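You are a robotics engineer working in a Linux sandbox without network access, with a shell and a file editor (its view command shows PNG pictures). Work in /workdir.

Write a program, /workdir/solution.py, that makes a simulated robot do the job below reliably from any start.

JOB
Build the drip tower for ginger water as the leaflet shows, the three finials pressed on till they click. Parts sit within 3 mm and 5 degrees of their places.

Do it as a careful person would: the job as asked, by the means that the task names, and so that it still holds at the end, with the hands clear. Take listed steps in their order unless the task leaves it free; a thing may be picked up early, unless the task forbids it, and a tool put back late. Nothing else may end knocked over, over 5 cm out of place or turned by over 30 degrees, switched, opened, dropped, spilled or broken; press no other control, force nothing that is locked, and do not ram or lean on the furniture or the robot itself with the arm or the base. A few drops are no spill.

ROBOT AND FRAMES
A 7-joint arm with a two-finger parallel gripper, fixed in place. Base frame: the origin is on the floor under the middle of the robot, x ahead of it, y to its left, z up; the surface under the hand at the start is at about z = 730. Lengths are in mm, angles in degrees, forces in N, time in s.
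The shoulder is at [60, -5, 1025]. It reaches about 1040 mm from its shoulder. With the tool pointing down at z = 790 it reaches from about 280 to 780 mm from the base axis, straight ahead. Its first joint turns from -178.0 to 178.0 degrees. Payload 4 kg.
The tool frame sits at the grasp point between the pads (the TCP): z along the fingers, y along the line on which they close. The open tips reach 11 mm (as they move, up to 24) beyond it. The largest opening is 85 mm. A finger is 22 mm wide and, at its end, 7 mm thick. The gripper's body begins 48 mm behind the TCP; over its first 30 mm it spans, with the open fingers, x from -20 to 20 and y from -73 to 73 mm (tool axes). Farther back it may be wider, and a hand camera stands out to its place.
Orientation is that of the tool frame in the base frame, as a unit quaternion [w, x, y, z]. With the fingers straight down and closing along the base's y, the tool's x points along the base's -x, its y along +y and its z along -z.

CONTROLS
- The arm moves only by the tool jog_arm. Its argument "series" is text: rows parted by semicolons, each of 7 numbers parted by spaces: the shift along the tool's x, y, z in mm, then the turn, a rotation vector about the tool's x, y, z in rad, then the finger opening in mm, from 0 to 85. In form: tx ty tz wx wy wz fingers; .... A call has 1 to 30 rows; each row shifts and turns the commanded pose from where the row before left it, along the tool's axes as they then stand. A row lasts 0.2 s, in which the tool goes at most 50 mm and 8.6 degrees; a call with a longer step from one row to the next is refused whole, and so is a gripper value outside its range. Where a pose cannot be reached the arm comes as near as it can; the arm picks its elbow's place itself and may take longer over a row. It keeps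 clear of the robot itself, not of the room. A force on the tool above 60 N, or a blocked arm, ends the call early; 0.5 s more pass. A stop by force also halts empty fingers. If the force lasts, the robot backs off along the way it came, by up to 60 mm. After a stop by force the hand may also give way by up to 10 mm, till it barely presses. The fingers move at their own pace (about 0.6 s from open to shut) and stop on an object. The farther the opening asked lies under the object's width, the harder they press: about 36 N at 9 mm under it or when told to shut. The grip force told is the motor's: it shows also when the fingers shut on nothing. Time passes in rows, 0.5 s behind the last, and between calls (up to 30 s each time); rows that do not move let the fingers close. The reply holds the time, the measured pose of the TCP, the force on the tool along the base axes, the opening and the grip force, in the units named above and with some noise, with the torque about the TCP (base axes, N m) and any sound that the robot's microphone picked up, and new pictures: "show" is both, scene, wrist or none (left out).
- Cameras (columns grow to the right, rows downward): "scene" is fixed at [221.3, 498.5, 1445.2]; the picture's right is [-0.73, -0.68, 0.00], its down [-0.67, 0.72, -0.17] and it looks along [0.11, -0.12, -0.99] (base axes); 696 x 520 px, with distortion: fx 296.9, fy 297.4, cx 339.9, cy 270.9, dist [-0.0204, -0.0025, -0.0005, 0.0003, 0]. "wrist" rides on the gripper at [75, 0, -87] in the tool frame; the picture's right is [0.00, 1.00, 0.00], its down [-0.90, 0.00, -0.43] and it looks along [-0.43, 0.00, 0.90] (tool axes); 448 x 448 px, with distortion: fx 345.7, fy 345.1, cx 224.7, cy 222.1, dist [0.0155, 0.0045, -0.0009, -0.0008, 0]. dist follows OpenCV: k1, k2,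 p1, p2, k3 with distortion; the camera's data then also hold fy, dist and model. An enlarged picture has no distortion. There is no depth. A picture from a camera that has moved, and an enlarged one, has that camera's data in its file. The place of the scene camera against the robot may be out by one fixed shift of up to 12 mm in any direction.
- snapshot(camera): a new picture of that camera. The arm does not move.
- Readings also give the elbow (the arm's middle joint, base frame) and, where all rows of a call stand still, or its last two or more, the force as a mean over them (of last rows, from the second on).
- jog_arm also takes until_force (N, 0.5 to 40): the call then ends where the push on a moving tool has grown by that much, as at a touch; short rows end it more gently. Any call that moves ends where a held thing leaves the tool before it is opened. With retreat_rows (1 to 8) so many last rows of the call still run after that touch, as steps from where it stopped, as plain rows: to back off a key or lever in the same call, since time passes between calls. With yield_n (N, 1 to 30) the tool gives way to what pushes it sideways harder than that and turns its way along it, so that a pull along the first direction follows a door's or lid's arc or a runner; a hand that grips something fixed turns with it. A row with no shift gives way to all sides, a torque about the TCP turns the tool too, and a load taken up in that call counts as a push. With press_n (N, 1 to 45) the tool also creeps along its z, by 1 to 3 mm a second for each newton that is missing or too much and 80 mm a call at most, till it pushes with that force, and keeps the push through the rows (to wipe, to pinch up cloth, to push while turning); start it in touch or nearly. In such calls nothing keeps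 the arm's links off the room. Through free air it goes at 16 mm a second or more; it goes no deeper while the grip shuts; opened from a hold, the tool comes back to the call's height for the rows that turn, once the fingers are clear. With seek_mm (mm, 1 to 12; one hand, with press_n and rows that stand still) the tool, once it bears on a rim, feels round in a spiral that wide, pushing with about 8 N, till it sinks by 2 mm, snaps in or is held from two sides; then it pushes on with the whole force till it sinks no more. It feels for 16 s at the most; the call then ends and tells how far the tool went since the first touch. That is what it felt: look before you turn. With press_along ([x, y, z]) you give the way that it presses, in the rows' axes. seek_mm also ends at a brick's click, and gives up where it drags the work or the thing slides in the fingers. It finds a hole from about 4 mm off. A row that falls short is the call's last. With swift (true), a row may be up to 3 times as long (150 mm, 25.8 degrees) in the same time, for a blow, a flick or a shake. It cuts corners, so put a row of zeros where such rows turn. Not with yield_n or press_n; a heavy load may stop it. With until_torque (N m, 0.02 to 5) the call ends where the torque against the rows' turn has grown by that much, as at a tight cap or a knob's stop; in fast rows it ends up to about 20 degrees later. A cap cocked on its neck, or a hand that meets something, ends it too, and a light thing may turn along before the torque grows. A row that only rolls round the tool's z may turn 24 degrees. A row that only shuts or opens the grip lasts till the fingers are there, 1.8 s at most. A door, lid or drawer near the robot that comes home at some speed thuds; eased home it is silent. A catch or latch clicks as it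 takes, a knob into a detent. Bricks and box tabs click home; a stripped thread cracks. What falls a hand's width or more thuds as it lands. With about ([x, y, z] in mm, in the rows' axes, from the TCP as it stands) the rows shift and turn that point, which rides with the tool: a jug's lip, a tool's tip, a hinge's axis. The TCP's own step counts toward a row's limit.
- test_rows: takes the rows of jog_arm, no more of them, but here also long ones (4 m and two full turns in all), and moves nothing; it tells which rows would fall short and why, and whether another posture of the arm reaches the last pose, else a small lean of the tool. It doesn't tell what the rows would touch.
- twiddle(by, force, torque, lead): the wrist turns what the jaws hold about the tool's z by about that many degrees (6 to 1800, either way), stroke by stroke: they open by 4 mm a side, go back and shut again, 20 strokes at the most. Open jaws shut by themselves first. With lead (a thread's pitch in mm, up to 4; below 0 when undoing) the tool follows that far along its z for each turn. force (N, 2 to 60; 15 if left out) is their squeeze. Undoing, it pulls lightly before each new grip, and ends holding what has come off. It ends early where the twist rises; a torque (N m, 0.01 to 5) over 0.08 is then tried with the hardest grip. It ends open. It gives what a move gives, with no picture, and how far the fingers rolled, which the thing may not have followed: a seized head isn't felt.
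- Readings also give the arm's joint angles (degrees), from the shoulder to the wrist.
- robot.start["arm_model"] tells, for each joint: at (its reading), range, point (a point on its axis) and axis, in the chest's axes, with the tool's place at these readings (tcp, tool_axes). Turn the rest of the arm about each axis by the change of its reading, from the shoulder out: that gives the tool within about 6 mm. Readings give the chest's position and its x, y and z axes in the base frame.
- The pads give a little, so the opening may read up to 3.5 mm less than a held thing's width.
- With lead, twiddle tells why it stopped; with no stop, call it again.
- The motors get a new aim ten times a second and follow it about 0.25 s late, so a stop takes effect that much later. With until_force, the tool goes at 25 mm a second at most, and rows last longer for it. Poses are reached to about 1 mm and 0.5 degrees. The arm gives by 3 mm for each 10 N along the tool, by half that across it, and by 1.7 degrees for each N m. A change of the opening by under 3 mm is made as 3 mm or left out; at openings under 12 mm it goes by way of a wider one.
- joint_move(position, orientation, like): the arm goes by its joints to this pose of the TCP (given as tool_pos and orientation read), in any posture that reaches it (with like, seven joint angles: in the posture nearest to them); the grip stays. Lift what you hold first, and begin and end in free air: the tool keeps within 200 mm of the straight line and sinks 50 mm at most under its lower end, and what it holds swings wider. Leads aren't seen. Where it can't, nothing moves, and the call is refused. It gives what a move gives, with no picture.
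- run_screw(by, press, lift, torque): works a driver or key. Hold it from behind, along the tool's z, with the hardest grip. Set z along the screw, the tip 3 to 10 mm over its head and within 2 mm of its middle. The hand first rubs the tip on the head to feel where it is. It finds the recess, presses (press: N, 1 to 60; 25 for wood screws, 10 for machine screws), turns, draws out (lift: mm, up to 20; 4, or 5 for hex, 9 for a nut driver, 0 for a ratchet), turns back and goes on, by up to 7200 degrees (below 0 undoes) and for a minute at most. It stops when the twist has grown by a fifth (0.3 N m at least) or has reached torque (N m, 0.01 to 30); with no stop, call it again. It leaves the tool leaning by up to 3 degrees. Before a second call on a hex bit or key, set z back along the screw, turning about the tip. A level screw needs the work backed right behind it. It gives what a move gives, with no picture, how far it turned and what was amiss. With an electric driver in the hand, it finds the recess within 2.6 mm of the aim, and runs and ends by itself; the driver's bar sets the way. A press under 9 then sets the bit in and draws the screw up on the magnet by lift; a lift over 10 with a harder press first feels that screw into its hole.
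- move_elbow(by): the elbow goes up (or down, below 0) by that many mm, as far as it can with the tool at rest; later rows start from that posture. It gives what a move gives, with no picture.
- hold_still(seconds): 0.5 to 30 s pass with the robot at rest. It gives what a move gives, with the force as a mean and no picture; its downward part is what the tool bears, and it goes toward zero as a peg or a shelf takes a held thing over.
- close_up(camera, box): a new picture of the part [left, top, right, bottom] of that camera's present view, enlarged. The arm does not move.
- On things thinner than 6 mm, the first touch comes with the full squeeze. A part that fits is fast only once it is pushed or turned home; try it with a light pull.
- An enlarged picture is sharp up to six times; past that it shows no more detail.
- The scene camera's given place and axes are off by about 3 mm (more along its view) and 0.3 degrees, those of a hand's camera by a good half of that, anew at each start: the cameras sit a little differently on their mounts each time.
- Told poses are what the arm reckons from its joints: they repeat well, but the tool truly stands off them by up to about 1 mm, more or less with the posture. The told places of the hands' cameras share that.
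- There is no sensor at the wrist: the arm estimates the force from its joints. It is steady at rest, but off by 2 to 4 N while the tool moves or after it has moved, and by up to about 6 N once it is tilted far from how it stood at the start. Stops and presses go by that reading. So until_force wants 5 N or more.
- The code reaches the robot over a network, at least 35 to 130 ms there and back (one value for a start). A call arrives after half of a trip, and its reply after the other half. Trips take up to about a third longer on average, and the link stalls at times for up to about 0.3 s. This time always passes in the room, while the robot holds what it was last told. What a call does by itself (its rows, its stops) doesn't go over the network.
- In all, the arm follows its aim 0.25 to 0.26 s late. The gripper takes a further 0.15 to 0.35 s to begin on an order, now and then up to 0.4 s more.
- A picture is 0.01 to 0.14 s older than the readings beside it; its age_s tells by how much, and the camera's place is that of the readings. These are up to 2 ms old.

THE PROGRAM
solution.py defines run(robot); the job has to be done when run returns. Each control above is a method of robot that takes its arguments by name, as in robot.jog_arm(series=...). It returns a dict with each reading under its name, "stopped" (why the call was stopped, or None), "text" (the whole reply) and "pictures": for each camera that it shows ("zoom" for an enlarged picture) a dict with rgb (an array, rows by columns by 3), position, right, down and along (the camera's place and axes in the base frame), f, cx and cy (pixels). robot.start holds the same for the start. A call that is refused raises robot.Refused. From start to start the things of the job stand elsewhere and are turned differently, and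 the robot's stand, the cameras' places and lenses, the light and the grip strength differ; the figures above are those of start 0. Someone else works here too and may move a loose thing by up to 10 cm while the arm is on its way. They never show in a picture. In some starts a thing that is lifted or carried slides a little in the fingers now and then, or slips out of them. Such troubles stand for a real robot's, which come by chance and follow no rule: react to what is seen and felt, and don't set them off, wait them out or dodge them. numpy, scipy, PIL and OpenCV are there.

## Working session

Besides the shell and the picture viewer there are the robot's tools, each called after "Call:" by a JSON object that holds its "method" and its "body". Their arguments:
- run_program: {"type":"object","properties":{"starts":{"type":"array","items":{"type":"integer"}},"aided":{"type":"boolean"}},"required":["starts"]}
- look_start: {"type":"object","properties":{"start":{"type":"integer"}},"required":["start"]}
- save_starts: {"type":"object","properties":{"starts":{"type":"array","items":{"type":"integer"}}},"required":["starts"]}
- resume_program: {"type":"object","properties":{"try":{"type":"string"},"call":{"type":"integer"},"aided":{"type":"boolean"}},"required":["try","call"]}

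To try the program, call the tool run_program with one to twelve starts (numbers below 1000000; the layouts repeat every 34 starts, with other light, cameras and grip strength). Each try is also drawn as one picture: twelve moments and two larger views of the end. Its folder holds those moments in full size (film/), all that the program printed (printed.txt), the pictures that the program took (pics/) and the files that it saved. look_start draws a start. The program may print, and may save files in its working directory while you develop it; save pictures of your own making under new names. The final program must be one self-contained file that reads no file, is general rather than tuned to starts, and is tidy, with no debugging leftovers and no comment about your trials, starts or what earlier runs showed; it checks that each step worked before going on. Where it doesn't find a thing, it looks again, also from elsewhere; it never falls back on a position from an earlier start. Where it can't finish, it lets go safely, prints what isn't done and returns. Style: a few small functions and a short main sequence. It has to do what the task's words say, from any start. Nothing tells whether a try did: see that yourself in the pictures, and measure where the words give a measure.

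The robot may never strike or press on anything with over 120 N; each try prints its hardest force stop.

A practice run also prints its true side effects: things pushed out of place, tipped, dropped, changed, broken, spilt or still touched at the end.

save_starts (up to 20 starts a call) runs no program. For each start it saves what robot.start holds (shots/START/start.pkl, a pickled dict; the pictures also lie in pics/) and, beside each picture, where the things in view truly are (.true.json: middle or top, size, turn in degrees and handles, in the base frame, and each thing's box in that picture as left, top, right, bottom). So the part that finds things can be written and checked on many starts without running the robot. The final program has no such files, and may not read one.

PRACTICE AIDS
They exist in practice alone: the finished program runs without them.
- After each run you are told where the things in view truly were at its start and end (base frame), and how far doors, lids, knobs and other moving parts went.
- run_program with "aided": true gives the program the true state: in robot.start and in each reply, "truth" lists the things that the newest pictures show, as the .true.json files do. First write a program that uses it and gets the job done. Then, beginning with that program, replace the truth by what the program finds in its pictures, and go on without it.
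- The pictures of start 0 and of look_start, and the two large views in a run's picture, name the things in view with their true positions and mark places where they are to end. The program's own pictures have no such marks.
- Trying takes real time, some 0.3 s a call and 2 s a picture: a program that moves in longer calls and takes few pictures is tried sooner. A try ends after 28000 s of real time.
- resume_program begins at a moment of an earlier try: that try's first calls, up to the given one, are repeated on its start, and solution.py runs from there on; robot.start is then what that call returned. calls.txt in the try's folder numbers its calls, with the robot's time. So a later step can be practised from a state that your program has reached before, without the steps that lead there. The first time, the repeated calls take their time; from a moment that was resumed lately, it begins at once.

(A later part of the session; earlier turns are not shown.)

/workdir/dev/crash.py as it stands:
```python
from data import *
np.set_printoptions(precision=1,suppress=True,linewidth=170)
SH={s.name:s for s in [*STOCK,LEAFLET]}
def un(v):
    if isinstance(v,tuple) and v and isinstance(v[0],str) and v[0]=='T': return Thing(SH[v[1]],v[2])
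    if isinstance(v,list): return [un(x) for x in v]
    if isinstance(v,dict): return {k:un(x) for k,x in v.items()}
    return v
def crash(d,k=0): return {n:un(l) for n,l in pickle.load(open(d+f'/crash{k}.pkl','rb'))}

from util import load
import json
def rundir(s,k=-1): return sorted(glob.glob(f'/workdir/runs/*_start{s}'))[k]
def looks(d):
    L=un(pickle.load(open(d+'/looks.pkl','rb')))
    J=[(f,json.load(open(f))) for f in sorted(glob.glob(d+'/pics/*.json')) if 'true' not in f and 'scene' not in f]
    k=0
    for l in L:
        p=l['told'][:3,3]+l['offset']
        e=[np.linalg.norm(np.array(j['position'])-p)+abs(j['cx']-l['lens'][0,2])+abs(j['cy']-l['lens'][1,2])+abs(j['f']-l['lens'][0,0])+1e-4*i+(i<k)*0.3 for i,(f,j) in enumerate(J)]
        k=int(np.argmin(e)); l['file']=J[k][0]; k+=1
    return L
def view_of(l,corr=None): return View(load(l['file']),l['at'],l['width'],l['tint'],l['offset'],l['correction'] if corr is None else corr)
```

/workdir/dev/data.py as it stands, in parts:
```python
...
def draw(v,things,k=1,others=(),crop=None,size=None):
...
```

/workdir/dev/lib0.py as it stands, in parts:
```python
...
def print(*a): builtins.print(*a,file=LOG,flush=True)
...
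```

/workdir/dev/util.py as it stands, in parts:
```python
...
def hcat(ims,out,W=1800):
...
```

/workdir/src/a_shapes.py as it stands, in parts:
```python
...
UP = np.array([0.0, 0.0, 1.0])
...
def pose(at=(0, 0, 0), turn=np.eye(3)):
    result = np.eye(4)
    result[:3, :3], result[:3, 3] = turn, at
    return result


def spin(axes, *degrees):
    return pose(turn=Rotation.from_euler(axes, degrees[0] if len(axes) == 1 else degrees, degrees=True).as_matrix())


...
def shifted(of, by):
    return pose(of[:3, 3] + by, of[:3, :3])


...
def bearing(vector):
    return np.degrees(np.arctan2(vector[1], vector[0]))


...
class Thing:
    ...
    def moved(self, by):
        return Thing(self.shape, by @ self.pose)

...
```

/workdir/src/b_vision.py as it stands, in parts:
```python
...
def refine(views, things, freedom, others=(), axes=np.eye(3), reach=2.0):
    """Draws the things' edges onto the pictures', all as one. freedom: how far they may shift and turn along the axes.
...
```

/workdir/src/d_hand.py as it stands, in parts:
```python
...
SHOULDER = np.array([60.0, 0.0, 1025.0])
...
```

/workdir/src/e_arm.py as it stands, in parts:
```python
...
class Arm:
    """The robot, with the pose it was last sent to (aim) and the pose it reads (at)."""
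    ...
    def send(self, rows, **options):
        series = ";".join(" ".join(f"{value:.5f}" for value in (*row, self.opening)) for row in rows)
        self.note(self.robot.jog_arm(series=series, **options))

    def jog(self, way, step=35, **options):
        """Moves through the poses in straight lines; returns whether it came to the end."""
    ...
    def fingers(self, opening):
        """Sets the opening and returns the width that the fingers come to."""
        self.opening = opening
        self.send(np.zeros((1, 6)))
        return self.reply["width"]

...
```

```bash
cd /workdir && sed -n '/== dark/,$p' runs/021_start5/log.txt | cut -c1-420 | grep -v "plan cost 0.0"
```

```text
== dark post 527.6
  sight 0.75 [ 0.1 -0.8 -0. ] t0.0
  sight 0.73 [ 0.1 -0.3 -0. ] t0.0
  sight 0.72 [-0.1 -1.2  0. ] t0.0
  width 17.6 18 [ 0.4 -0.  -0.2]
  base 0.59 [-2.  -0.3  0.7] [-0.2 -1.5 -0. ]
  hold 0.57 0.60 [ 0.6 -0.1 -0.9] [ 0.2 -0.3  0. ] foot [ 0.3 -0.4 -0.9] w 17.6
  hold 0.54 0.60 [ 1.6 -0.2 -2.3] [ 0.2 -0.5  0. ] foot [ 1.  -0.5 -2.3] w 17.6
  seat 0.84 [-1.7 -0.9  0. ] ['deck']
  move False [503.2 300.4 963.9] stopped in row 10: the force on the tool changed by as much as was asked; the commanded pose now lies on the row's line, as far along as the tool got [-0.7, -2.2, 0.7] 17.6 564.1
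  in [-0.1  0.1  0.2] [-0.7, -2.2, 0.7] 
  placed 0.79 [-0.1  0.6 -0.8] t0.3
== dark post 567.6
  sight 0.76 [ 0.1 -1.2 -0. ] t0.0
  sight 0.75 [ 0.2 -0.  -0. ] t0.0
  sight 0.72 [-0.4 -1.   0. ] t0.0
  width 17.6 18 [ 0.6 -0.2 -0. ]
  base 0.60 [-2.3 -0.1  0.4] [ 0.2 -1.4  0. ]
  hold 0.59 0.62 [ 0.8  0.1 -1.4] [ 0.2 -0.4  0. ] foot [ 0.3 -0.1 -1.4] w 17.6
  hold 0.57 0.68 [-0. -0. -0.] [ 0.3 -0.4  0. ] foot [-0.5 -0.4 -0.1] w 17.6
  SLID
  seat 0.78 [-0.1 -0.1  0. ] ['deck']
  move False [605.5 319.2 976.1] stopped in row 9: the force on the tool changed by as much as was asked; the commanded pose now lies on the row's line, as far along as the tool got [1.6, 0.3, 1.0] 17.6 601.9
  in [ 0.4  0.6 12.2] [1.6, 0.3, 1.0] 
  hold 0.57 0.60 [ 0.7 -0.1 -1.6] [ 0.2 -0.4  0. ] foot [ 0.2 -0.3 -1.6] w 17.6
  move False [608.3 319.4 975.9] None [-0.8, -2.1, 11.9] 17.6 609.2
  in [ 1.6  0.  12. ] [-0.8, -2.1, 11.9] 
  move False [607.4 319.1 991.3] None [0.2, -0.5, -0.6] 17.6 610.4
  hold 0.49 0.59 [ 0.8 -0.4 -1.7] [ 0.1 -1.4  0. ] foot [-1.  -0.5 -1.8] w 17.6
  SLID
  move False [602.8 317.5 964.2] stopped in row 10: the force on the tool changed by as much as was asked; the commanded pose now lies on the row's line, as far along as the tool got [0.0, -0.3, 0.6] 17.6 619.4
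  in [0.8 0.8 2.1] [0.0, -0.3, 0.6] 
  placed 0.63 [-0.4 -1.  -0.6] t0.5
== dark post 622.7
  sight 0.76 [-0.4 -1.3 -0. ] t0.0
  sight 0.76 [ 0.  0. -0.] t0.0
  sight 0.66 [-0.7 -1.2  0. ] t0.0
  width 18.0 18 [ 0.   0.3 -0. ]
  base 0.56 [-0.5  0.  -1.4] [-0.1 -1.8 -0. ]
  hold 0.56 0.58 [ 0.2  0.3 -0.6] [-0.2 -0.3 -0. ] foot [-0.3  0.4 -0.6] w 18.0
  hold 0.60 0.63 [-0.4 -0.  -0.5] [-0.  -0.4 -0. ] foot [-0.9  0.  -0.5] w 18.0
  seat 0.77 [-0.7 -0.  -0. ] ['deck']
  move False [536.6 397.8 963.7] stopped in row 10: the force on the tool changed by as much as was asked; the commanded pose now lies on the row's line, as far along as the tool got [-0.3, -0.5, 0.8] 18.0 658.7
  in [-1.  -0.4 -0.2] [-0.3, -0.5, 0.8] 
  placed 0.69 [ 0.4 -0.1 -0.7] t0.5
== deck 662.1
plan cost 3.9 ('slant 11 w 52', array([ 40. , -11.8,  23.8]), array([272.6, 714.5, 747.1]))
  sight 0.77 [ 0.  -0.2 -0.5] t6.2
  sight 0.73 [-0.1 -0.1  0.4] t6.8
  sight 0.72 [-0.  -0.3  0.8] t7.9
  width 51.1 52 [-0.3  0.5 -0.5]
  base 0.67 [ 0.6 -0.4  0.4] [ 0.2  1.  -0.3]
  hold 0.58 0.59 [-0.2  0.1 -0.3] [ 0.1 -1.5 -0. ] foot [-0.3  0.1 -0.3] w 51.1
  hold 0.67 0.70 [-0.4  0.1  0. ] [ 0.1 -1.3 -0.1] foot [-0.5  0.1 -0. ] w 51.1
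  move False [519.8 368.3 995.2] stopped in row 8: the force on the tool changed by as much as was asked; the commanded pose now lies on the row's line, as far along as the tool got [0.8, -0.1, 1.2] 51.1 701.8
  in [0.9 1.2 3.1] [0.8, -0.1, 1.2] 
  placed 0.68 [1.1 1.4 2.3] t0.1
== finial 705.1
plan cost 0.4 ('slant 0 w 21', array([-0. ,  0. , 30.9]), array([653.5, 181.5, 741. ]))
  sight 0.61 [-1.5 -1.3  0. ] t0.0
  sight 0.56 [-0.6  0.   0. ] t0.0
  sight 0.58 [ 0.1 -0.1  0. ] t0.0
  width 20.9 21 [-0.2  0.2 -0.3]
  base 0.63 [ 1.4  0.1 -2.2] [ 0.  1. -0.]
  hold 0.62 0.63 [ 0.5 -0.1 -0.8] [ 0.  -0.2 -0. ] foot [ 0.5 -0.1 -0.8] w 20.9
  hold 0.61 0.65 [ 0.4 -0.1 -1.2] [ 0.  -0.3 -0. ] foot [ 0.4 -0.1 -1.2] w 20.9
  seat 0.63 [0.5 0.9 0. ] ['deck']
  move False [ 502.9  300.3 1015.2] stopped in row 7: the force on the tool changed by as much as was asked; the commanded pose now lies on the row's line, as far along as the tool got [-0.1, -0.8, 1.6] 20.9 739.1
  in [0.7 0.4 3.6] [-0.1, -0.8, 1.6] 
  press [-0.5 -0.5  1.8] 1015.0 [-0.5, -1.8, 3.2] 
  press [-0.2 -0.2  3.8] 1015.0 [-0.8, -1.6, 6.8] 
  press [-0.2 -0.3  5.8] 1015.0 [-0.6, -1.4, 10.1] 
  move False [ 502.9  300.1 1014.9] None [-0.3, -0.8, 13.0] 20.9 743.6
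  press [ 0.  -0.2  7.7] 1014.9 [-0.3, -0.8, 13.0] 
  move False [ 503.4  300.6 1014.9] None [-0.4, -0.7, 15.5] 20.9 744.8
  press [0.5 0.3 9.7] 1014.9 [-0.4, -0.7, 15.5] 
  move False [ 503.5  301.1 1014.7] None [-1.0, -0.7, 17.4] 20.9 746.0
  press [ 0.6  0.8 11.5] 1014.7 [-1.0, -0.7, 17.4] 
  move False [ 503.6  300.9 1013. ] None [-0.6, -1.3, 18.2] 20.9 747.0
  press [ 0.7  0.6 11.8] 1013.0 [-0.6, -1.3, 18.2] 
  move False [ 503.4  300.6 1010.9] None [-0.8, -0.7, 17.6] 20.9 748.3
  press [ 0.5  0.3 11.7] 1010.9 [-0.8, -0.7, 17.6] 
  move False [ 503.8  300.9 1008.5] None [-0.1, -1.3, 18.4] 20.9 749.5
  press [ 0.9  0.6 11.3] 1008.5 [-0.1, -1.3, 18.4] 
  move False [ 504.1  301.  1007.4] None [0.8, -0.8, 20.3] 20.3 750.6
  press [ 1.2  0.7 12.2] 1007.4 [0.8, -0.8, 20.3] 
  move False [ 503.9  301.2 1007.1] None [-0.3, -1.0, 23.0] 20.3 751.9
  press [ 1.   0.9 13.9] 1007.1 [-0.3, -1.0, 23.0] 
  move False [ 504.2  301.3 1007.1] None [-0.7, -1.2, 25.8] 20.3 753.1
  press [ 1.3  1.  15.9] 1007.1 [-0.7, -1.2, 25.8] 
  move False [ 504.4  301.5 1007.1] None [-1.0, -1.6, 28.8] 20.3 754.1
  press [ 1.5  1.2 17.9] 1007.1 [-1.0, -1.6, 28.8] 
  move False [ 504.1  301.3 1007. ] None [-1.0, -1.2, 30.5] 20.3 755.3
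  press [ 1.2  1.  19.8] 1007.0 [-1.0, -1.2, 30.5] 
  placed 0.50 [-0.5 -0.1  1. ] t0.7
== finial 760.6
plan cost 0.7 ('slant 8 w 21', array([ 2.6,  0. , 30.7]), array([513.4, 184. , 741. ]))
  sight 0.60 [-0.5 -0.8  0. ] t0.0
  sight 0.56 [-0.3  0.2  0. ] t0.0
  sight 0.50 [-0.2 -0.   0. ] t0.0
  width 20.9 21 [-0.5 -0.4 -0.3]
  base 0.66 [ 2.1 -0.1 -3.7] [0.  0.7 0. ]
  hold 0.64 0.69 [ 0.5  0.2 -0.7] [-0.  -0.2 -0. ] foot [ 0.4  0.2 -0.7] w 20.9
  hold 0.64 0.67 [ 0.3  0.1 -0.3] [-0.  -0.1 -0. ] foot [ 0.3  0.1 -0.3] w 20.9
  seat 0.62 [-0.5 -1.2 -0. ] ['deck']
  move False [ 602.4  316.7 1014.8] stopped in row 9: the force on the tool changed by as much as was asked; the commanded pose now lies on the row's line, as far along as the tool got [2.0, -1.1, 0.9] 20.9 794.2
  in [ 1.2 -0.2  3.4] [2.0, -1.1, 0.9] 
  press [0.1 0.1 1.9] 1014.7 [2.1, -1.3, 3.1] 
  press [0.3 0.6 3.8] 1014.6 [1.8, -1.2, 5.2] 
  press [0.3 0.6 5.7] 1014.5 [1.5, -1.2, 7.2] 
  move False [ 602.3  317.  1014.4] None [1.7, -0.9, 9.6] 20.9 798.5
  press [-0.1  0.3  7.6] 1014.4 [1.7, -0.9, 9.6] 
  move False [ 602.4  317.  1014.4] None [0.6, -0.8, 13.0] 20.9 799.6
  press [0.  0.3 9.6] 1014.4 [0.6, -0.8, 13.0] 
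  move False [ 603.   317.4 1014.3] None [-0.2, -1.2, 14.9] 20.9 800.6
  press [ 0.6  0.7 11.5] 1014.3 [-0.2, -1.2, 14.9] 
  move False [ 603.8  317.6 1014.3] None [-0.4, -1.5, 17.0] 20.9 801.6
  press [ 1.4  0.9 13.5] 1014.3 [-0.4, -1.5, 17.0] 
  move False [ 603.9  317.9 1013.2] None [-1.4, -0.9, 18.3] 20.9 802.8
  press [ 1.5  1.2 14.4] 1013.2 [-1.4, -0.9, 18.3] 
  move False [ 603.6  317.7 1011.7] None [-0.7, 0.1, 17.9] 20.9 803.9
  press [ 1.2  1.  14.9] 1011.7 [-0.7, 0.1, 17.9] 
  move False [ 604.2  318.  1008.8] None [-2.1, -0.2, 18.1] 20.9 804.9
  press [ 1.8  1.3 14. ] 1008.8 [-2.1, -0.2, 18.1] 
  move False [ 604.1  317.8 1008.5] None [-1.3, 1.0, 20.1] 20.9 805.9
  press [ 1.7  1.1 15.7] 1008.5 [-1.3, 1.0, 20.1] 
  move False [ 604.1  317.8 1008.4] None [-1.6, 0.9, 22.8] 20.9 807.0
  press [ 1.7  1.1 17.6] 1008.4 [-1.6, 0.9, 22.8] 
  move False [ 604.2  317.8 1008.4] None [-1.9, 0.8, 25.2] 20.9 808.0
  press [ 1.8  1.1 19.6] 1008.4 [-1.9, 0.8, 25.2] 
  move False [ 604.4  318.  1008.4] None [-2.2, 0.6, 27.6] 20.9 809.2
  press [ 2.   1.3 21.6] 1008.4 [-2.2, 0.6, 27.6] 
  placed 0.42 [-0.2  0.4  0.8] t0.5
== finial 815.0
plan cost 0.5 ('slant 0 w 21', array([-0. ,  0. , 30.9]), array([469.6, 205.3, 741. ]))
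  sight 0.61 [-0.9 -0.5  0. ] t0.0
  sight 0.54 [-0.5  0.1  0. ] t0.0
  sight 0.56 [-0.   0.1  0. ] t0.0
  width 20.9 21 [0.  0.1 0.4]
  base 0.58 [ 1.1  0.  -1.7] [ 0.  1. -0.]
  hold 0.57 0.58 [ 0.5 -0.2 -0.8] [ 0.  -0.2 -0. ] foot [ 0.5 -0.2 -0.8] w 20.9
  hold 0.57 0.58 [ 0.4 -0.  -0.2] [-0.   0.3  0. ] foot [ 0.4 -0.  -0.2] w 20.9
  seat 0.59 [ 0.2 -0.  -0. ] ['deck']
  move False [ 536.6  397.  1015.7] stopped in row 8: the force on the tool changed by as much as was asked; the commanded pose now lies on the row's line, as far along as the tool got [-0.4, 0.5, 1.4] 20.9 850.0
  in [0.2 0.  3.4] [-0.4, 0.5, 1.4] 
  press [-0.7 -0.5  2. ] 1015.7 [1.5, -0.2, 4.4] 
  press [-0.4 -0.4  3.9] 1015.6 [0.8, -0.5, 6.4] 
  press [-0.1 -0.1  5.8] 1015.5 [0.8, -0.8, 8.6] 
  move False [ 536.4  396.8 1015.5] None [1.4, -0.2, 10.8] 20.9 854.5
  press [-0.2 -0.2  7.8] 1015.5 [1.4, -0.2, 10.8] 
  move False [ 536.7  397.  1014.3] None [2.0, -0.4, 11.9] 20.9 855.7
  press [0.1 0.  8.6] 1014.3 [2.0, -0.4, 11.9] 
  move False [ 536.7  397.  1014.2] None [1.9, -0.4, 14.5] 20.9 856.8
  press [ 0.1  0.  10.5] 1014.2 [1.9, -0.4, 14.5] 
  move False [ 536.7  397.  1014.2] None [1.8, -0.5, 16.9] 20.9 858.0
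  press [ 0.1  0.  12.5] 1014.2 [1.8, -0.5, 16.9] 
  move False [ 536.8  397.1 1013.6] None [1.4, -0.9, 18.4] 20.9 859.0
  press [ 0.2  0.1 13.9] 1013.6 [1.4, -0.9, 18.4] 
  move False [ 537.   397.5 1011.5] None [0.4, -0.5, 17.6] 20.9 860.2
  press [ 0.4  0.5 13.8] 1011.5 [0.4, -0.5, 17.6] 
  move False [ 537.2  397.4 1008.8] None [0.3, -1.6, 16.6] 20.9 861.3
  press [ 0.6  0.4 13.1] 1008.8 [0.3, -1.6, 16.6] 
  move False [ 537.   397.3 1006.8] None [0.5, -1.1, 17.5] 20.9 862.5
  press [ 0.4  0.3 13.1] 1006.8 [0.5, -1.1, 17.5] 
  move False [ 537.2  397.5 1006.8] None [0.0, -1.8, 19.2] 20.9 863.5
  press [ 0.6  0.5 15.1] 1006.8 [0.0, -1.8, 19.2] 
  move False [ 536.8  397.2 1006.8] None [0.1, -1.2, 22.4] 20.9 864.5
  press [ 0.2  0.2 17.1] 1006.8 [0.1, -1.2, 22.4] 
  move False [ 536.8  397.3 1006.8] None [0.4, -1.7, 24.6] 20.9 865.7
  press [ 0.2  0.3 19.1] 1006.8 [0.4, -1.7, 24.6] 
  placed 0.59 [0.6 1.4 2.8] t0.5
== valve 871.2
plan cost 0.4 ('slant 0 w 41', array([-0. ,  0. , 59.3]), array([338.5, 447.6, 760. ]))
  sight 0.39 [-0.1 -1.3  0. ] t0.0
  sight 0.34 [-0.1 -0.1  0. ] t0.0
  sight 0.29 [-0.6 -0.2  0. ] t0.0
TROUBLE the valve is not where it was 884.3 [338.4 446.2 793.8]
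found
found valve 0.64 [338. 447. 736.] t0|
found
found
plan cost 0.7 ('slant 0 w 41', array([-0. ,  0. , 59.3]), array([338.4, 447.4, 760. ]))
  sight 0.35 [-0.2 -0.3  0. ] t0.0
  sight 0.27 [-0.4 -0.   0. ] t0.0
TROUBLE the valve is not where it was 957.1 [338.  446.9 813.4]
found
found valve 0.65 [339. 448. 736.] t0|
found
found
plan cost 0.8 ('slant 0 w 41', array([-0. ,  0. , 59.3]), array([338.7, 447.5, 760. ]))
  sight 0.35 [-0.3 -0.5  0. ] t0.0
  sight 0.32 [1.  0.1 0. ] t0.0
  sight 0.32 [-0.2 -0.5  0. ] t0.0
  width 40.9 41 [ 0.3  0.  -1.1]
  base 0.65 [ 2.1  0.1 -3.3] [-0.  -0.9 -0. ]
  hold 0.68 0.69 [ 0.5 -0.1 -0.4] [ 0.  -0.1  0. ] foot [ 0.5 -0.1 -0.4] w 40.9
  hold 0.66 0.69 [ 0.4  0.1 -0.9] [0.1 0.3 0. ] foot [ 0.5  0.  -0.9] w 40.9
  seat 0.64 [0.5 0.8 0. ] ['deck']
  move False [ 548.1  339.  1013. ] stopped in row 8: the force on the tool changed by as much as was asked; the commanded pose now lies on the row's line, as far along as the tool got [0.9, -1.4, 0.6] 40.9 1060.5
  in [0.1 0.4 1.8] [0.9, -1.4, 0.6] 
  placed 0.54 [0.5 0.5 4.8] t2.7
== tank 1063.9
  sight 0.49 [0.3 0.2 0. ] t0.0
  sight 0.45 [ 0.1 -0.3  0. ] t0.0
  sight 0.43 [ 0.1 -0.1  0. ] t0.0
  width 58.0 58 [0.  0.3 1.1]
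  base 0.43 [-0.3 -0.3 -0. ] [-0.  -0.5  0. ]
  hold 0.46 0.46 [-0.2 -0.1  0.1] [ 0.  -0.2  0. ] foot [-0.3 -0.1  0.1] w 58.0
  hold 0.39 0.40 [ 0.3  0.5 -2. ] [-0.1 -0.6 -0. ] foot [-0.1  0.5 -2. ] w 58.0
  seat 0.27 [-0.7  0.2  0. ] ['valve']
  move False [ 547.5  339.1 1054.4] stopped in row 10: the force on the tool changed by as much as was asked; the commanded pose now lies on the row's line, as far along as the tool got [1.4, -0.3, -0.4] 58.0 1099.0
  in [ 0.4 -0.   0.9] [1.4, -0.3, -0.4] 
  placed 0.50 [0.2 0.2 2.2] t0.5
== lid 1102.2
plan cost 0.7 ('slant 8 w 22', array([ 2.6,  0. , 42.6]), array([766.7, 173.3, 744. ]))
  sight 0.52 [-0.8 -1.3  0. ] t0.0
  sight 0.40 [ 0.3 -0.   0. ] t0.0
  sight 0.37 [-0.4  0.2  0. ] t0.0
  width 21.6 22 [-1.  -0.2 -0.5]
  base 0.81 [ 1.9 -0.2 -3.5] [-0.   0.6 -0. ]
  hold 0.85 0.86 [0.  0.1 0.3] [-0. -0. -0.] foot [0.  0.1 0.3] w 21.6
  hold 0.86 0.86 [ 0.2  0.1 -0.1] [-0.  -0.1 -0. ] foot [ 0.2  0.1 -0.1] w 21.6
  seat 0.54 [-0.1 -0.1 -0. ] ['tank']
  move False [ 545.   336.7 1099.1] stopped in row 8: the force on the tool changed by as much as was asked; the commanded pose now lies on the row's line, as far along as the tool got [0.1, 0.4, 0.4] 21.6 1136.6
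  in [0.3 0.1 0. ] [0.1, 0.4, 0.4] 
  placed 0.78 [1.5 1.2 4.2] t0.4
```

View /workdir/runs/021_start5/film.png

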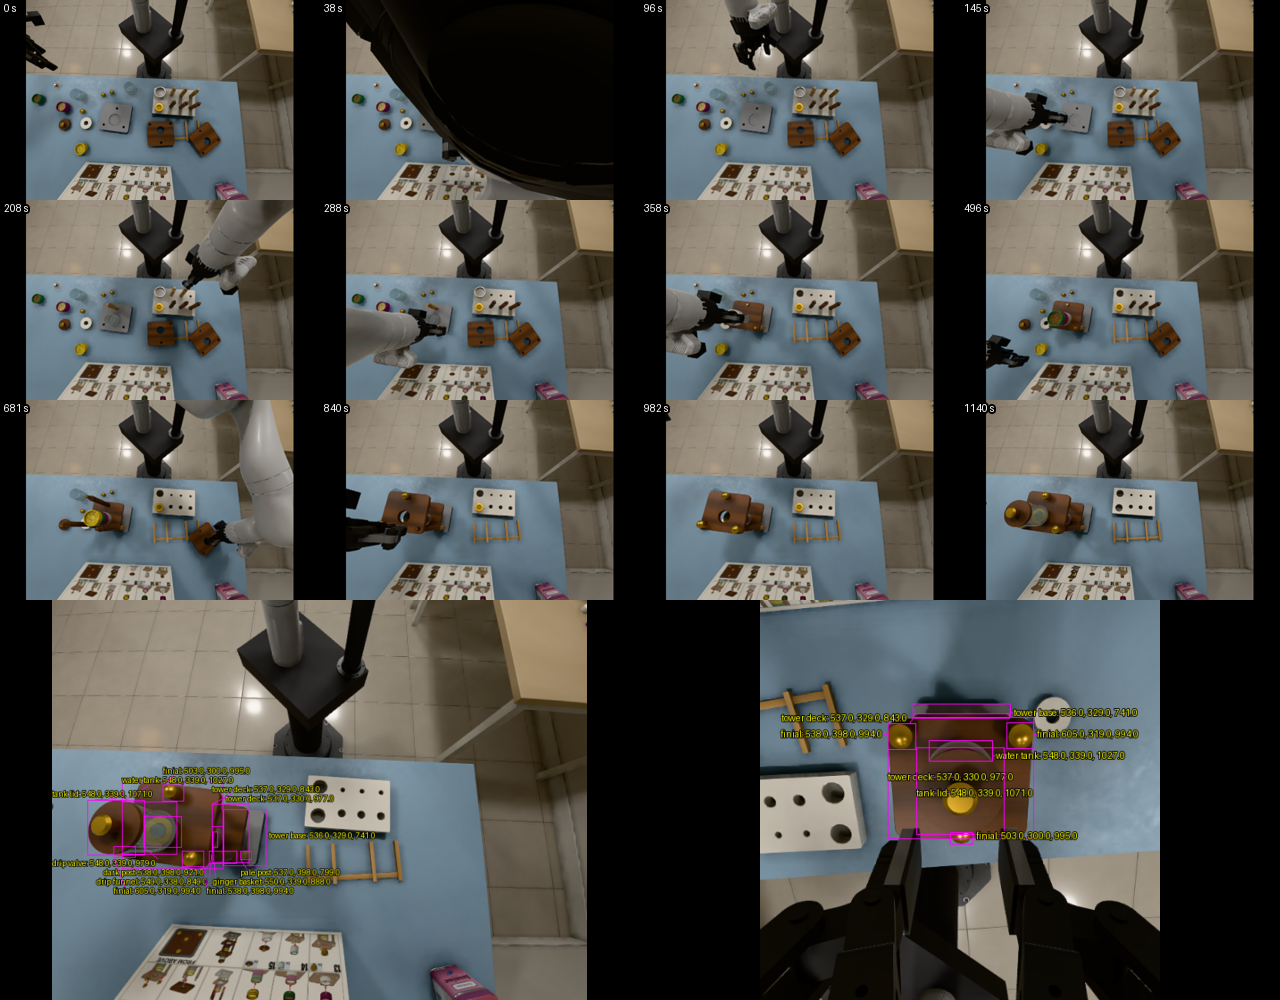

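```bash
cd /workdir && grep -n " 87[01]\.[0-9] s" runs/021_start5/calls.txt; cat src/a_shapes.py src/d_hand.py src/e_arm.py > solution.py; cat >> solution.py <<'E'

def run(robot):
    arm=Arm(robot)
    print(list(robot.start))
    arm.send(np.zeros((1,6)))
    arm.aim=arm.at
    print(arm.at)
    arm.fingers(0)
    for xy in ((503,300),(604.5,318.5)):
        R=(spin('z',bearing(np.array([*xy,0])-SHOULDER)+180)@spin('y',180))[:3,:3]
        top=pose([*xy,1005+24],R)
        arm.jog([shifted(arm.aim,(1085-arm.aim[2,3])*UP),shifted(top,56*UP),shifted(top,10*UP)],step=20)
        arm.jog([shifted(top,-8*UP)],step=1,until_force=8)
        print(arm.reply['text'])
        for k in range(9):
            aim=shifted(arm.aim,-3*UP); arm.jog([aim],step=1.5); arm.aim=aim
            print(arm.at[:3,3],arm.at[:3,3]-aim[:3,3],arm.reply['contact_force'],[ (k,v) for k,v in arm.reply.items() if k not in robot.start], len(arm.reply['text']))
            if 'sound' in arm.reply['text'] or 'hear' in arm.reply['text']: print(arm.reply['text'])
        arm.jog([shifted(top,40*UP)],step=10)
E
```

```text
569:569 871.2 s jog_arm
570:570 871.4 s close_up
```

Call:
{"method": "resume_program", "body": {"try": "021_start5", "call": 569}}

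```text
start 5: the program ran to its end; ended at 913 s after 26 calls; force stops 0; side effects: none; picture: runs/022_start5/film.png
truly, at the start (base frame, mm): tower base middle [536.0, 329.0, 741.0], turned 131.0 degrees; pale post middle [176.0, 514.0, 811.0], turned -47.0 degrees; dark post middle [222.0, 556.0, 814.0], turned -47.0 degrees; pale post middle [211.0, 477.0, 811.0], turned -47.0 degrees; dark post middle [256.0, 520.0, 814.0], turned -47.0 degrees; pale post middle [245.0, 441.0, 811.0], turned -47.0 degrees; dark post middle [290.0, 484.0, 814.0], turned -47.0 degrees; tower deck middle [273.0, 714.0, 746.0], turned 172.0 degrees; tower deck middle [418.0, 545.0, 748.0], turned -40.0 degrees; ginger basket middle [714.0, 95.0, 747.0], turned 38.0 degrees; cumin basket middle [803.0, -49.0, 743.0], turned 127.0 degrees; lemon peel basket middle [763.0, 335.0, 743.0], turned -4.0 degrees; carafe middle [381.0, 267.0, 761.0], turned 77.0 degrees; drip funnel middle [283.0, 395.0, 764.0], turned -47.0 degrees; filter disc middle [684.0, -52.0, 738.0], turned 122.0 degrees; drip valve middle [339.0, 447.0, 760.0], turned -47.0 degrees
truly, at the end (base frame, mm): tower base middle [537.0, 329.0, 741.0], turned 131.0 degrees; pale post middle [605.0, 319.0, 799.0], turned -111.0 degrees; dark post middle [605.0, 319.0, 921.0], turned -109.0 degrees; pale post middle [537.0, 398.0, 799.0], turned -66.0 degrees; dark post middle [538.0, 398.0, 921.0], turned -66.0 degrees; tower deck middle [537.0, 330.0, 977.0], turned 131.0 degrees; tower deck middle [537.0, 329.0, 843.0], turned 131.0 degrees; ginger basket middle [550.0, 339.0, 888.0], turned 63.0 degrees; cumin basket middle [550.0, 339.0, 912.0], turned 168.0 degrees; lemon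 peel basket middle [551.0, 340.0, 932.0], turned 7.0 degrees; carafe middle [549.0, 339.0, 779.0], turned 73.0 degrees; drip funnel middle [549.0, 338.0, 849.0], turned -66.0 degrees; drip valve middle [339.0, 447.0, 760.0], turned -47.0 degrees; water tank middle [604.0, 119.0, 766.0], turned -109.0 degrees; tank lid middle [767.0, 172.0, 744.0], turned -70.0 degrees; finial middle [605.0, 319.0, 994.0], turned 164.0 degrees
 turn about the tool's z of: [200.0, -200.0]
chest position: [0.0, 0.2, 1025.0]
chest axes: [[1.0, 0.0, 0.0], [0.0, 1.0, 0.0], [0.0, 0.0, 1.0]]
stopped in row 16: the force on the tool changed by as much as was asked; the commanded pose now lies on the row's line, as far along as the tool got
[ 504.   300.3 1030. ] [0.  0.1 2.9] [1.2, -1.1, 5.2] [] 437
[ 504.3  300.6 1029.9] [0.3 0.4 5.8] [0.5, -0.8, 8.8] [] 440
[ 504.4  300.6 1029.8] [0.4 0.4 8.7] [0.5, -0.8, 13.2] [] 438
[ 504.6  300.7 1029.7] [ 0.6  0.5 11.6] [-0.7, -1.0, 16.7] [] 440
[ 504.4  301.  1029.5] [ 0.4  0.8 14.4] [-0.1, -1.0, 20.4] [] 444
[ 504.6  301.5 1029.1] [ 0.6  1.3 17. ] [-0.7, -0.6, 23.2] [] 444
[ 505.3  301.3 1028.8] [ 1.3  1.1 19.7] [-1.6, -0.6, 28.5] [('heard', 'snap')] 454
time: 889.4
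tool_pos: [505.3, 301.3, 1028.8]
orientation: [-0.004, 0.956, 0.293, 0.014]
contact_force: [-1.6, -0.6, 28.5]
ft_torque: [0.07, 0.09, 0.01]
width: 0.0
gripper_force: 26.8
joint angles: [33.3, 31.3, -1.2, 67.2, 0.6, 79.8, -0.3]
elbow: [246.0, 115.0, 1383.9]
joints allow a turn about the tool's z of: [210.0, -210.0]
chest position: [-0.5, -0.1, 1025.0]
chest axes: [[1.0, 0.0, 0.0005], [0.0, 1.0, 0.0003], [-0.0005, -0.0003, 1.0]]
heard: snap
[ 505.6  301.5 1028.8] [ 1.6  1.3 22.7] [-2.4, -1.7, 33.2] [] 442
[ 505.4  301.4 1028.7] [ 1.4  1.2 25.6] [-2.5, -1.9, 37.0] [] 443
time: 900.8
tool_pos: [604.6, 318.6, 1029.0]
orientation: [-0.002, 0.965, 0.261, 0.002]
contact_force: [0.4, 0.3, 1.2]
ft_torque: [-0.07, 0.2, 0.06]
width: 0.0
gripper_force: 26.7
joint angles: [30.1, 49.0, 0.0, 34.2, -0.3, 96.6, 0.2]
elbow: [337.1, 155.1, 1301.0]
joints allow a turn about the tool's z of: [180.0, -180.0]
chest position: [-0.1, -0.1, 1024.5]
chest axes: [[1.0, 0.0, 0.0], [0.0, 1.0, 0.0], [0.0, 0.0, 1.0]]
stopped in row 18: the force on the tool changed by as much as was asked; the commanded pose now lies on the row's line, as far along as the tool got
[ 604.7  318.7 1028.9] [0.1 0.1 2.9] [1.1, -1.0, 4.8] [] 430
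[ 604.6  318.6 1028.7] [0.  0.  5.7] [0.7, -0.7, 7.6] [] 439
[ 604.8  318.7 1028.7] [0.2 0.1 8.7] [0.3, -1.9, 10.9] [] 440
[ 604.8  318.7 1028.6] [ 0.2  0.1 11.6] [-0.2, -2.2, 14.9] [] 440
[ 604.7  318.6 1028.6] [ 0.1  0.  14.6] [0.0, -2.3, 19.4] [] 440
[ 605.   318.7 1028.5] [ 0.4  0.1 17.5] [-0.4, -2.6, 22.8] [] 441
[ 605.2  319.1 1028.4] [ 0.6  0.5 20.4] [-0.6, -2.7, 26.0] [] 440
[ 605.   318.7 1028.4] [ 0.4  0.1 23.4] [-0.6, -0.9, 29.1] [] 440
[ 605.3  319.  1028.3] [ 0.7  0.4 26.3] [-1.5, -0.9, 32.9] [] 441
```

```bash
cd /workdir/dev && cat > t9.py <<'E'
from crash import *
L=looks(rundir(5,-2) if len(sys.argv)<2 else sys.argv[1])
ims=[];seen=set()
for l in L:
    if l['tag']=='base' and l['extra'].shape.name not in seen and l['extra'].shape.name in ('dark post','finial','valve','funnel','ginger basket','filter disc','lid','tank'):
        seen.add(l['extra'].shape.name)
        v=view_of(l); v.rgb=255*(v.rgb/255)**0.7
        ims.append(draw(v,[l['extra'].moved(l['at'])],k=2,size=None).resize((560,560),Image.LANCZOS))
hcat(ims,'../v/a.png',1700)
E
rm -f ../v/a.png; python3 t9.py ../runs/021_start5
```

```text
(no output)
```

View /workdir/v/a.png

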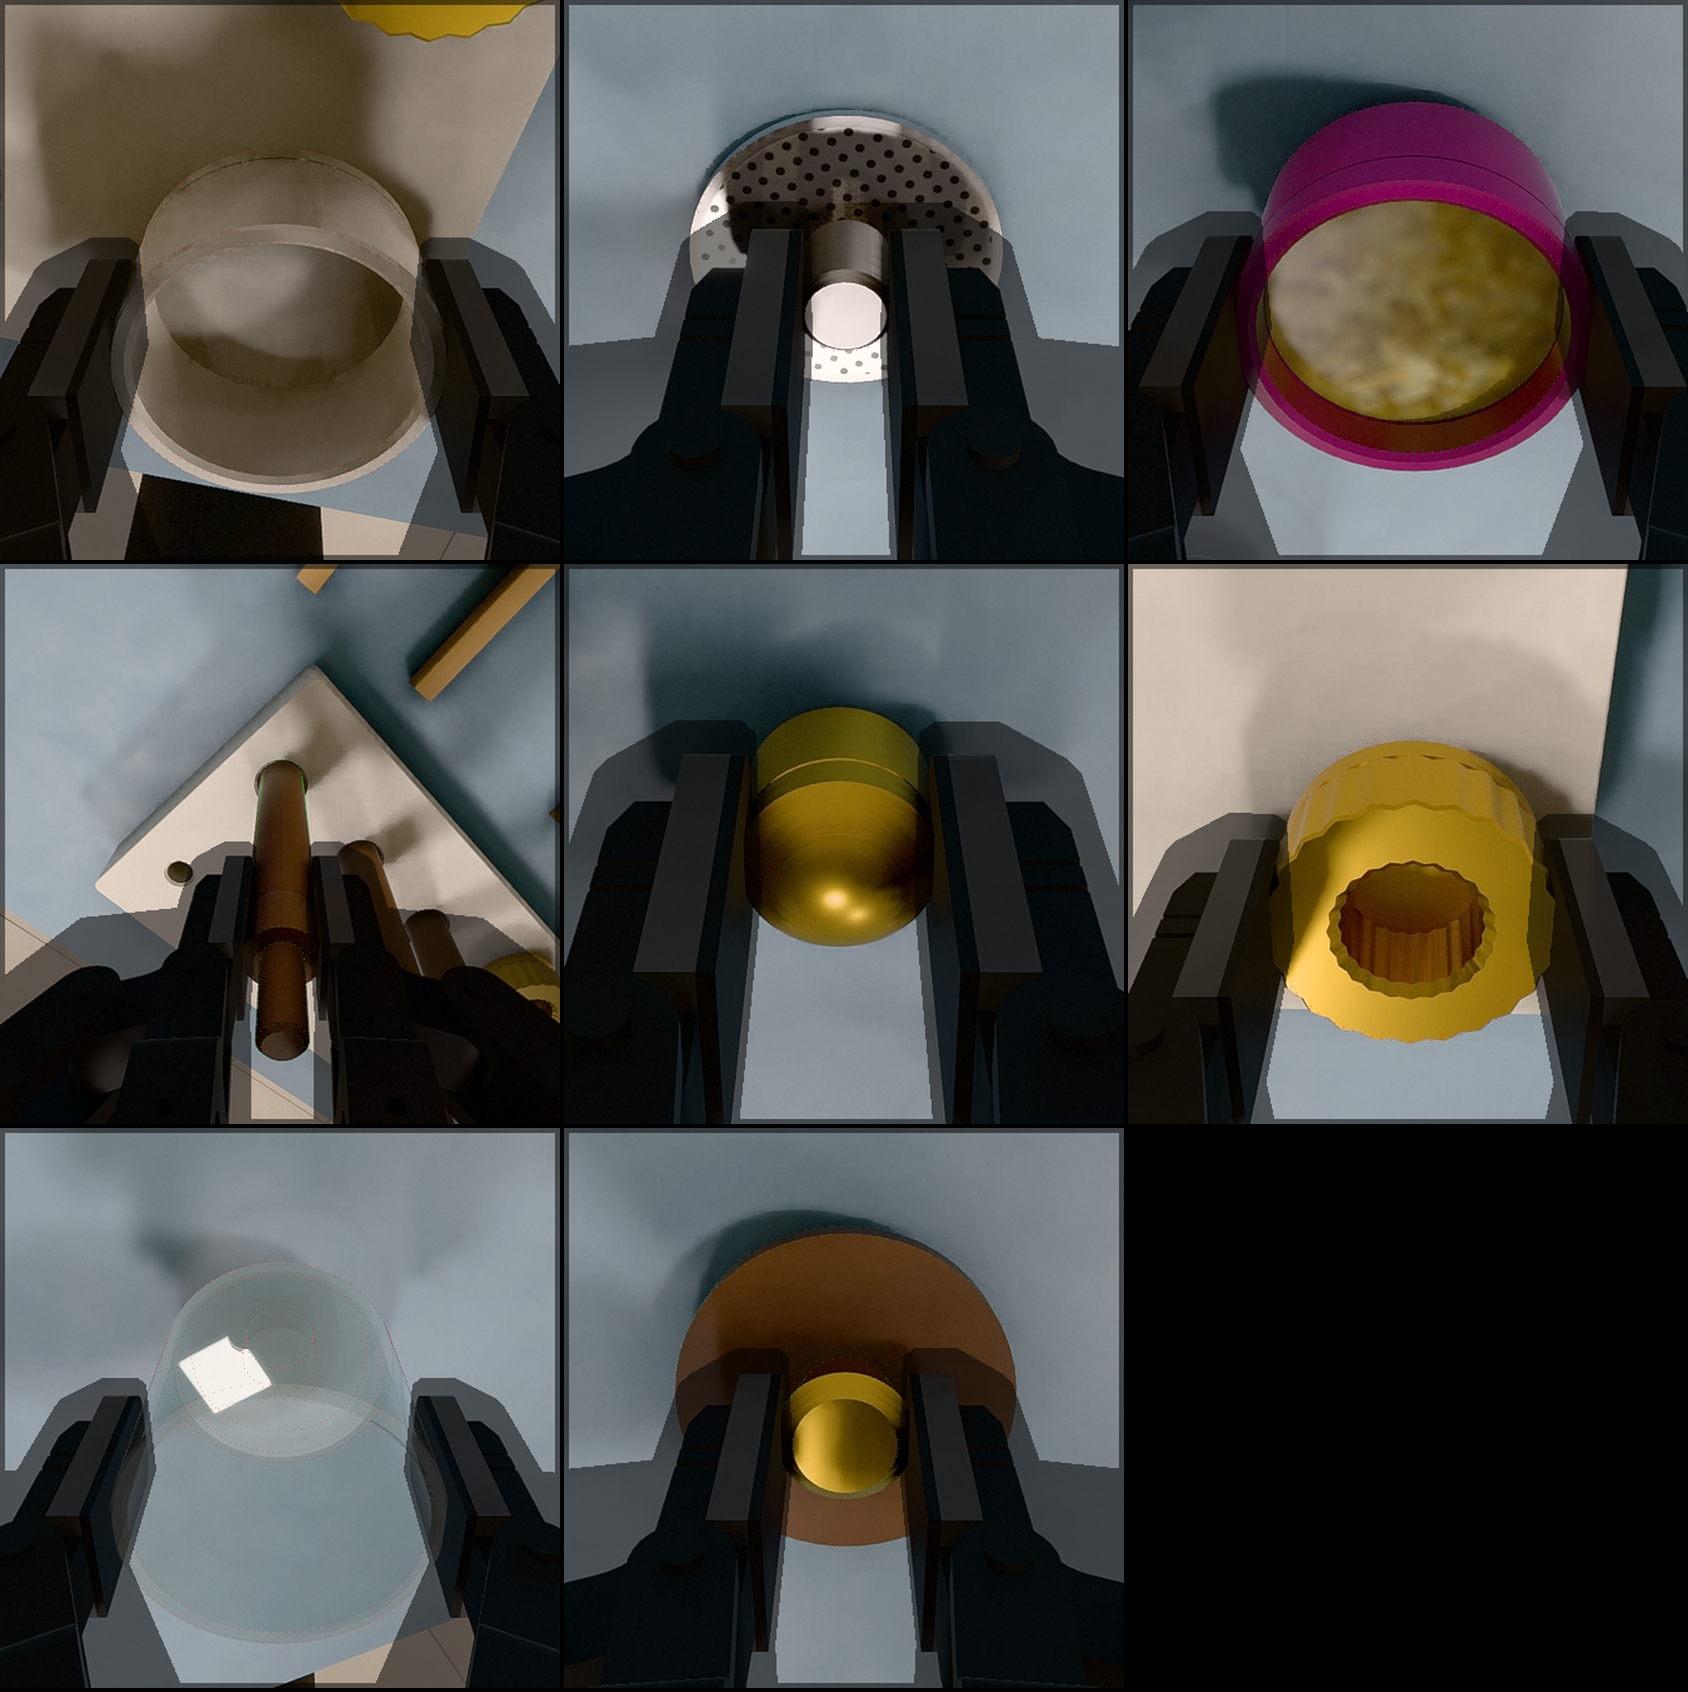

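```bash
cd /workdir/dev && cat > t10.py <<'E'
from crash import *
L=looks(sys.argv[1])
for l in L:
    if l['tag'] in('sight','placed'):
        t=l['extra']; v=view_of(l)
        if t.shape.name in ('pale post','dark post'): continue
        m,s=refine([v],[t],[6,6,6,.01,.01,.01],l['tower']+l['loose'],reach=3)
        t2=t.moved(m); m,s=refine([v],[t2],[6,6,6,.01,.01,.01],l['tower']+l['loose'],reach=1.5); t2=t2.moved(m)
        if l['tag']=='sight': print('%s d%.0f z%.1f s%.2f'%(t.shape.name[:6],np.linalg.norm(v.eye-t.middle),t2.pose[2,3],s),t2.pose[:2,3],end=' | ')
        else: print()
E
python3 t10.py ../runs/021_start5
```

```text
carafe d220 z732.1 s0.66 [380.9 267.8] | carafe d166 z731.6 s0.67 [380.8 267.4] | carafe d131 z731.4 s0.66 [380.5 267.3] | 
deck d222 z742.3 s0.77 [417.6 545.2] | deck d147 z742.4 s0.80 [417.8 545.1] | deck d132 z742.9 s0.80 [417.8 545.1] | 
funnel d231 z739.9 s0.80 [283.6 395.7] | funnel d164 z738.8 s0.75 [283.6 395.5] | funnel d139 z738.5 s0.69 [283.6 395.5] | 
filter d229 z736.3 s0.84 [685.2 -51.6] | filter d153 z734.2 s0.84 [685.1 -51.9] | filter d138 z733.1 s0.77 [684.7 -51.7] | 
ginger d225 z734.0 s0.83 [715.1  95.3] | ginger d155 z732.9 s0.84 [714.9  95.2] | ginger d136 z732.5 s0.81 [714.8  95.2] | 
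cumin  d231 z733.9 s0.85 [803.  -48.5] | cumin  d154 z733.1 s0.83 [803.  -48.5] | cumin  d135 z732.5 s0.83 [802.8 -48.3] | 
lemon  d233 z732.4 s0.76 [762.2 334.7] | lemon  d156 z733.1 s0.75 [762.6 334.9] | lemon  d136 z732.8 s0.75 [762.5 334.9] | 
deck d231 z740.7 s0.76 [273.2 713.9] | deck d175 z741.1 s0.73 [273.1 713.7] | deck d145 z741.9 s0.71 [273.1 713.3] | 
finial d224 z735.5 s0.77 [653.7 180.8] | finial d155 z734.2 s0.79 [653.6 180.8] | finial d134 z733.3 s0.74 [653.3 180.6] | 
finial d228 z735.8 s0.74 [514.4 183.2] | finial d157 z734.2 s0.73 [514.2 183.5] | finial d134 z734.5 s0.78 [514.3 183.5] | 
finial d223 z735.0 s0.76 [470.3 204.4] | finial d156 z734.4 s0.78 [470.4 204.4] | finial d134 z733.6 s0.71 [470.2 204.5] | 
valve d238 z742.9 s0.66 [339.7 448.7] | valve d163 z740.7 s0.66 [339.4 448.6] | valve d146 z740.1 s0.66 [339.3 448.7] | valve d239 z743.5 s0.66 [340.8 446.4] | valve d163 z740.8 s0.62 [340.4 446.6] | valve d238 z743.6 s0.64 [336.8 448.7] | valve d163 z740.9 s0.65 [337.4 448.8] | valve d146 z739.9 s0.66 [337.2 448.4] | 
tank d230 z731.4 s0.55 [604.2 119. ] | tank d172 z730.9 s0.50 [604.3 118.8] | tank d139 z730.5 s0.45 [604.3 118.8] | 
lid d237 z734.2 s0.90 [767.  172.4] | lid d160 z733.9 s0.80 [767.1 172.5] | lid d142 z733.7 s0.79 [767.1 172.7] | 
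```

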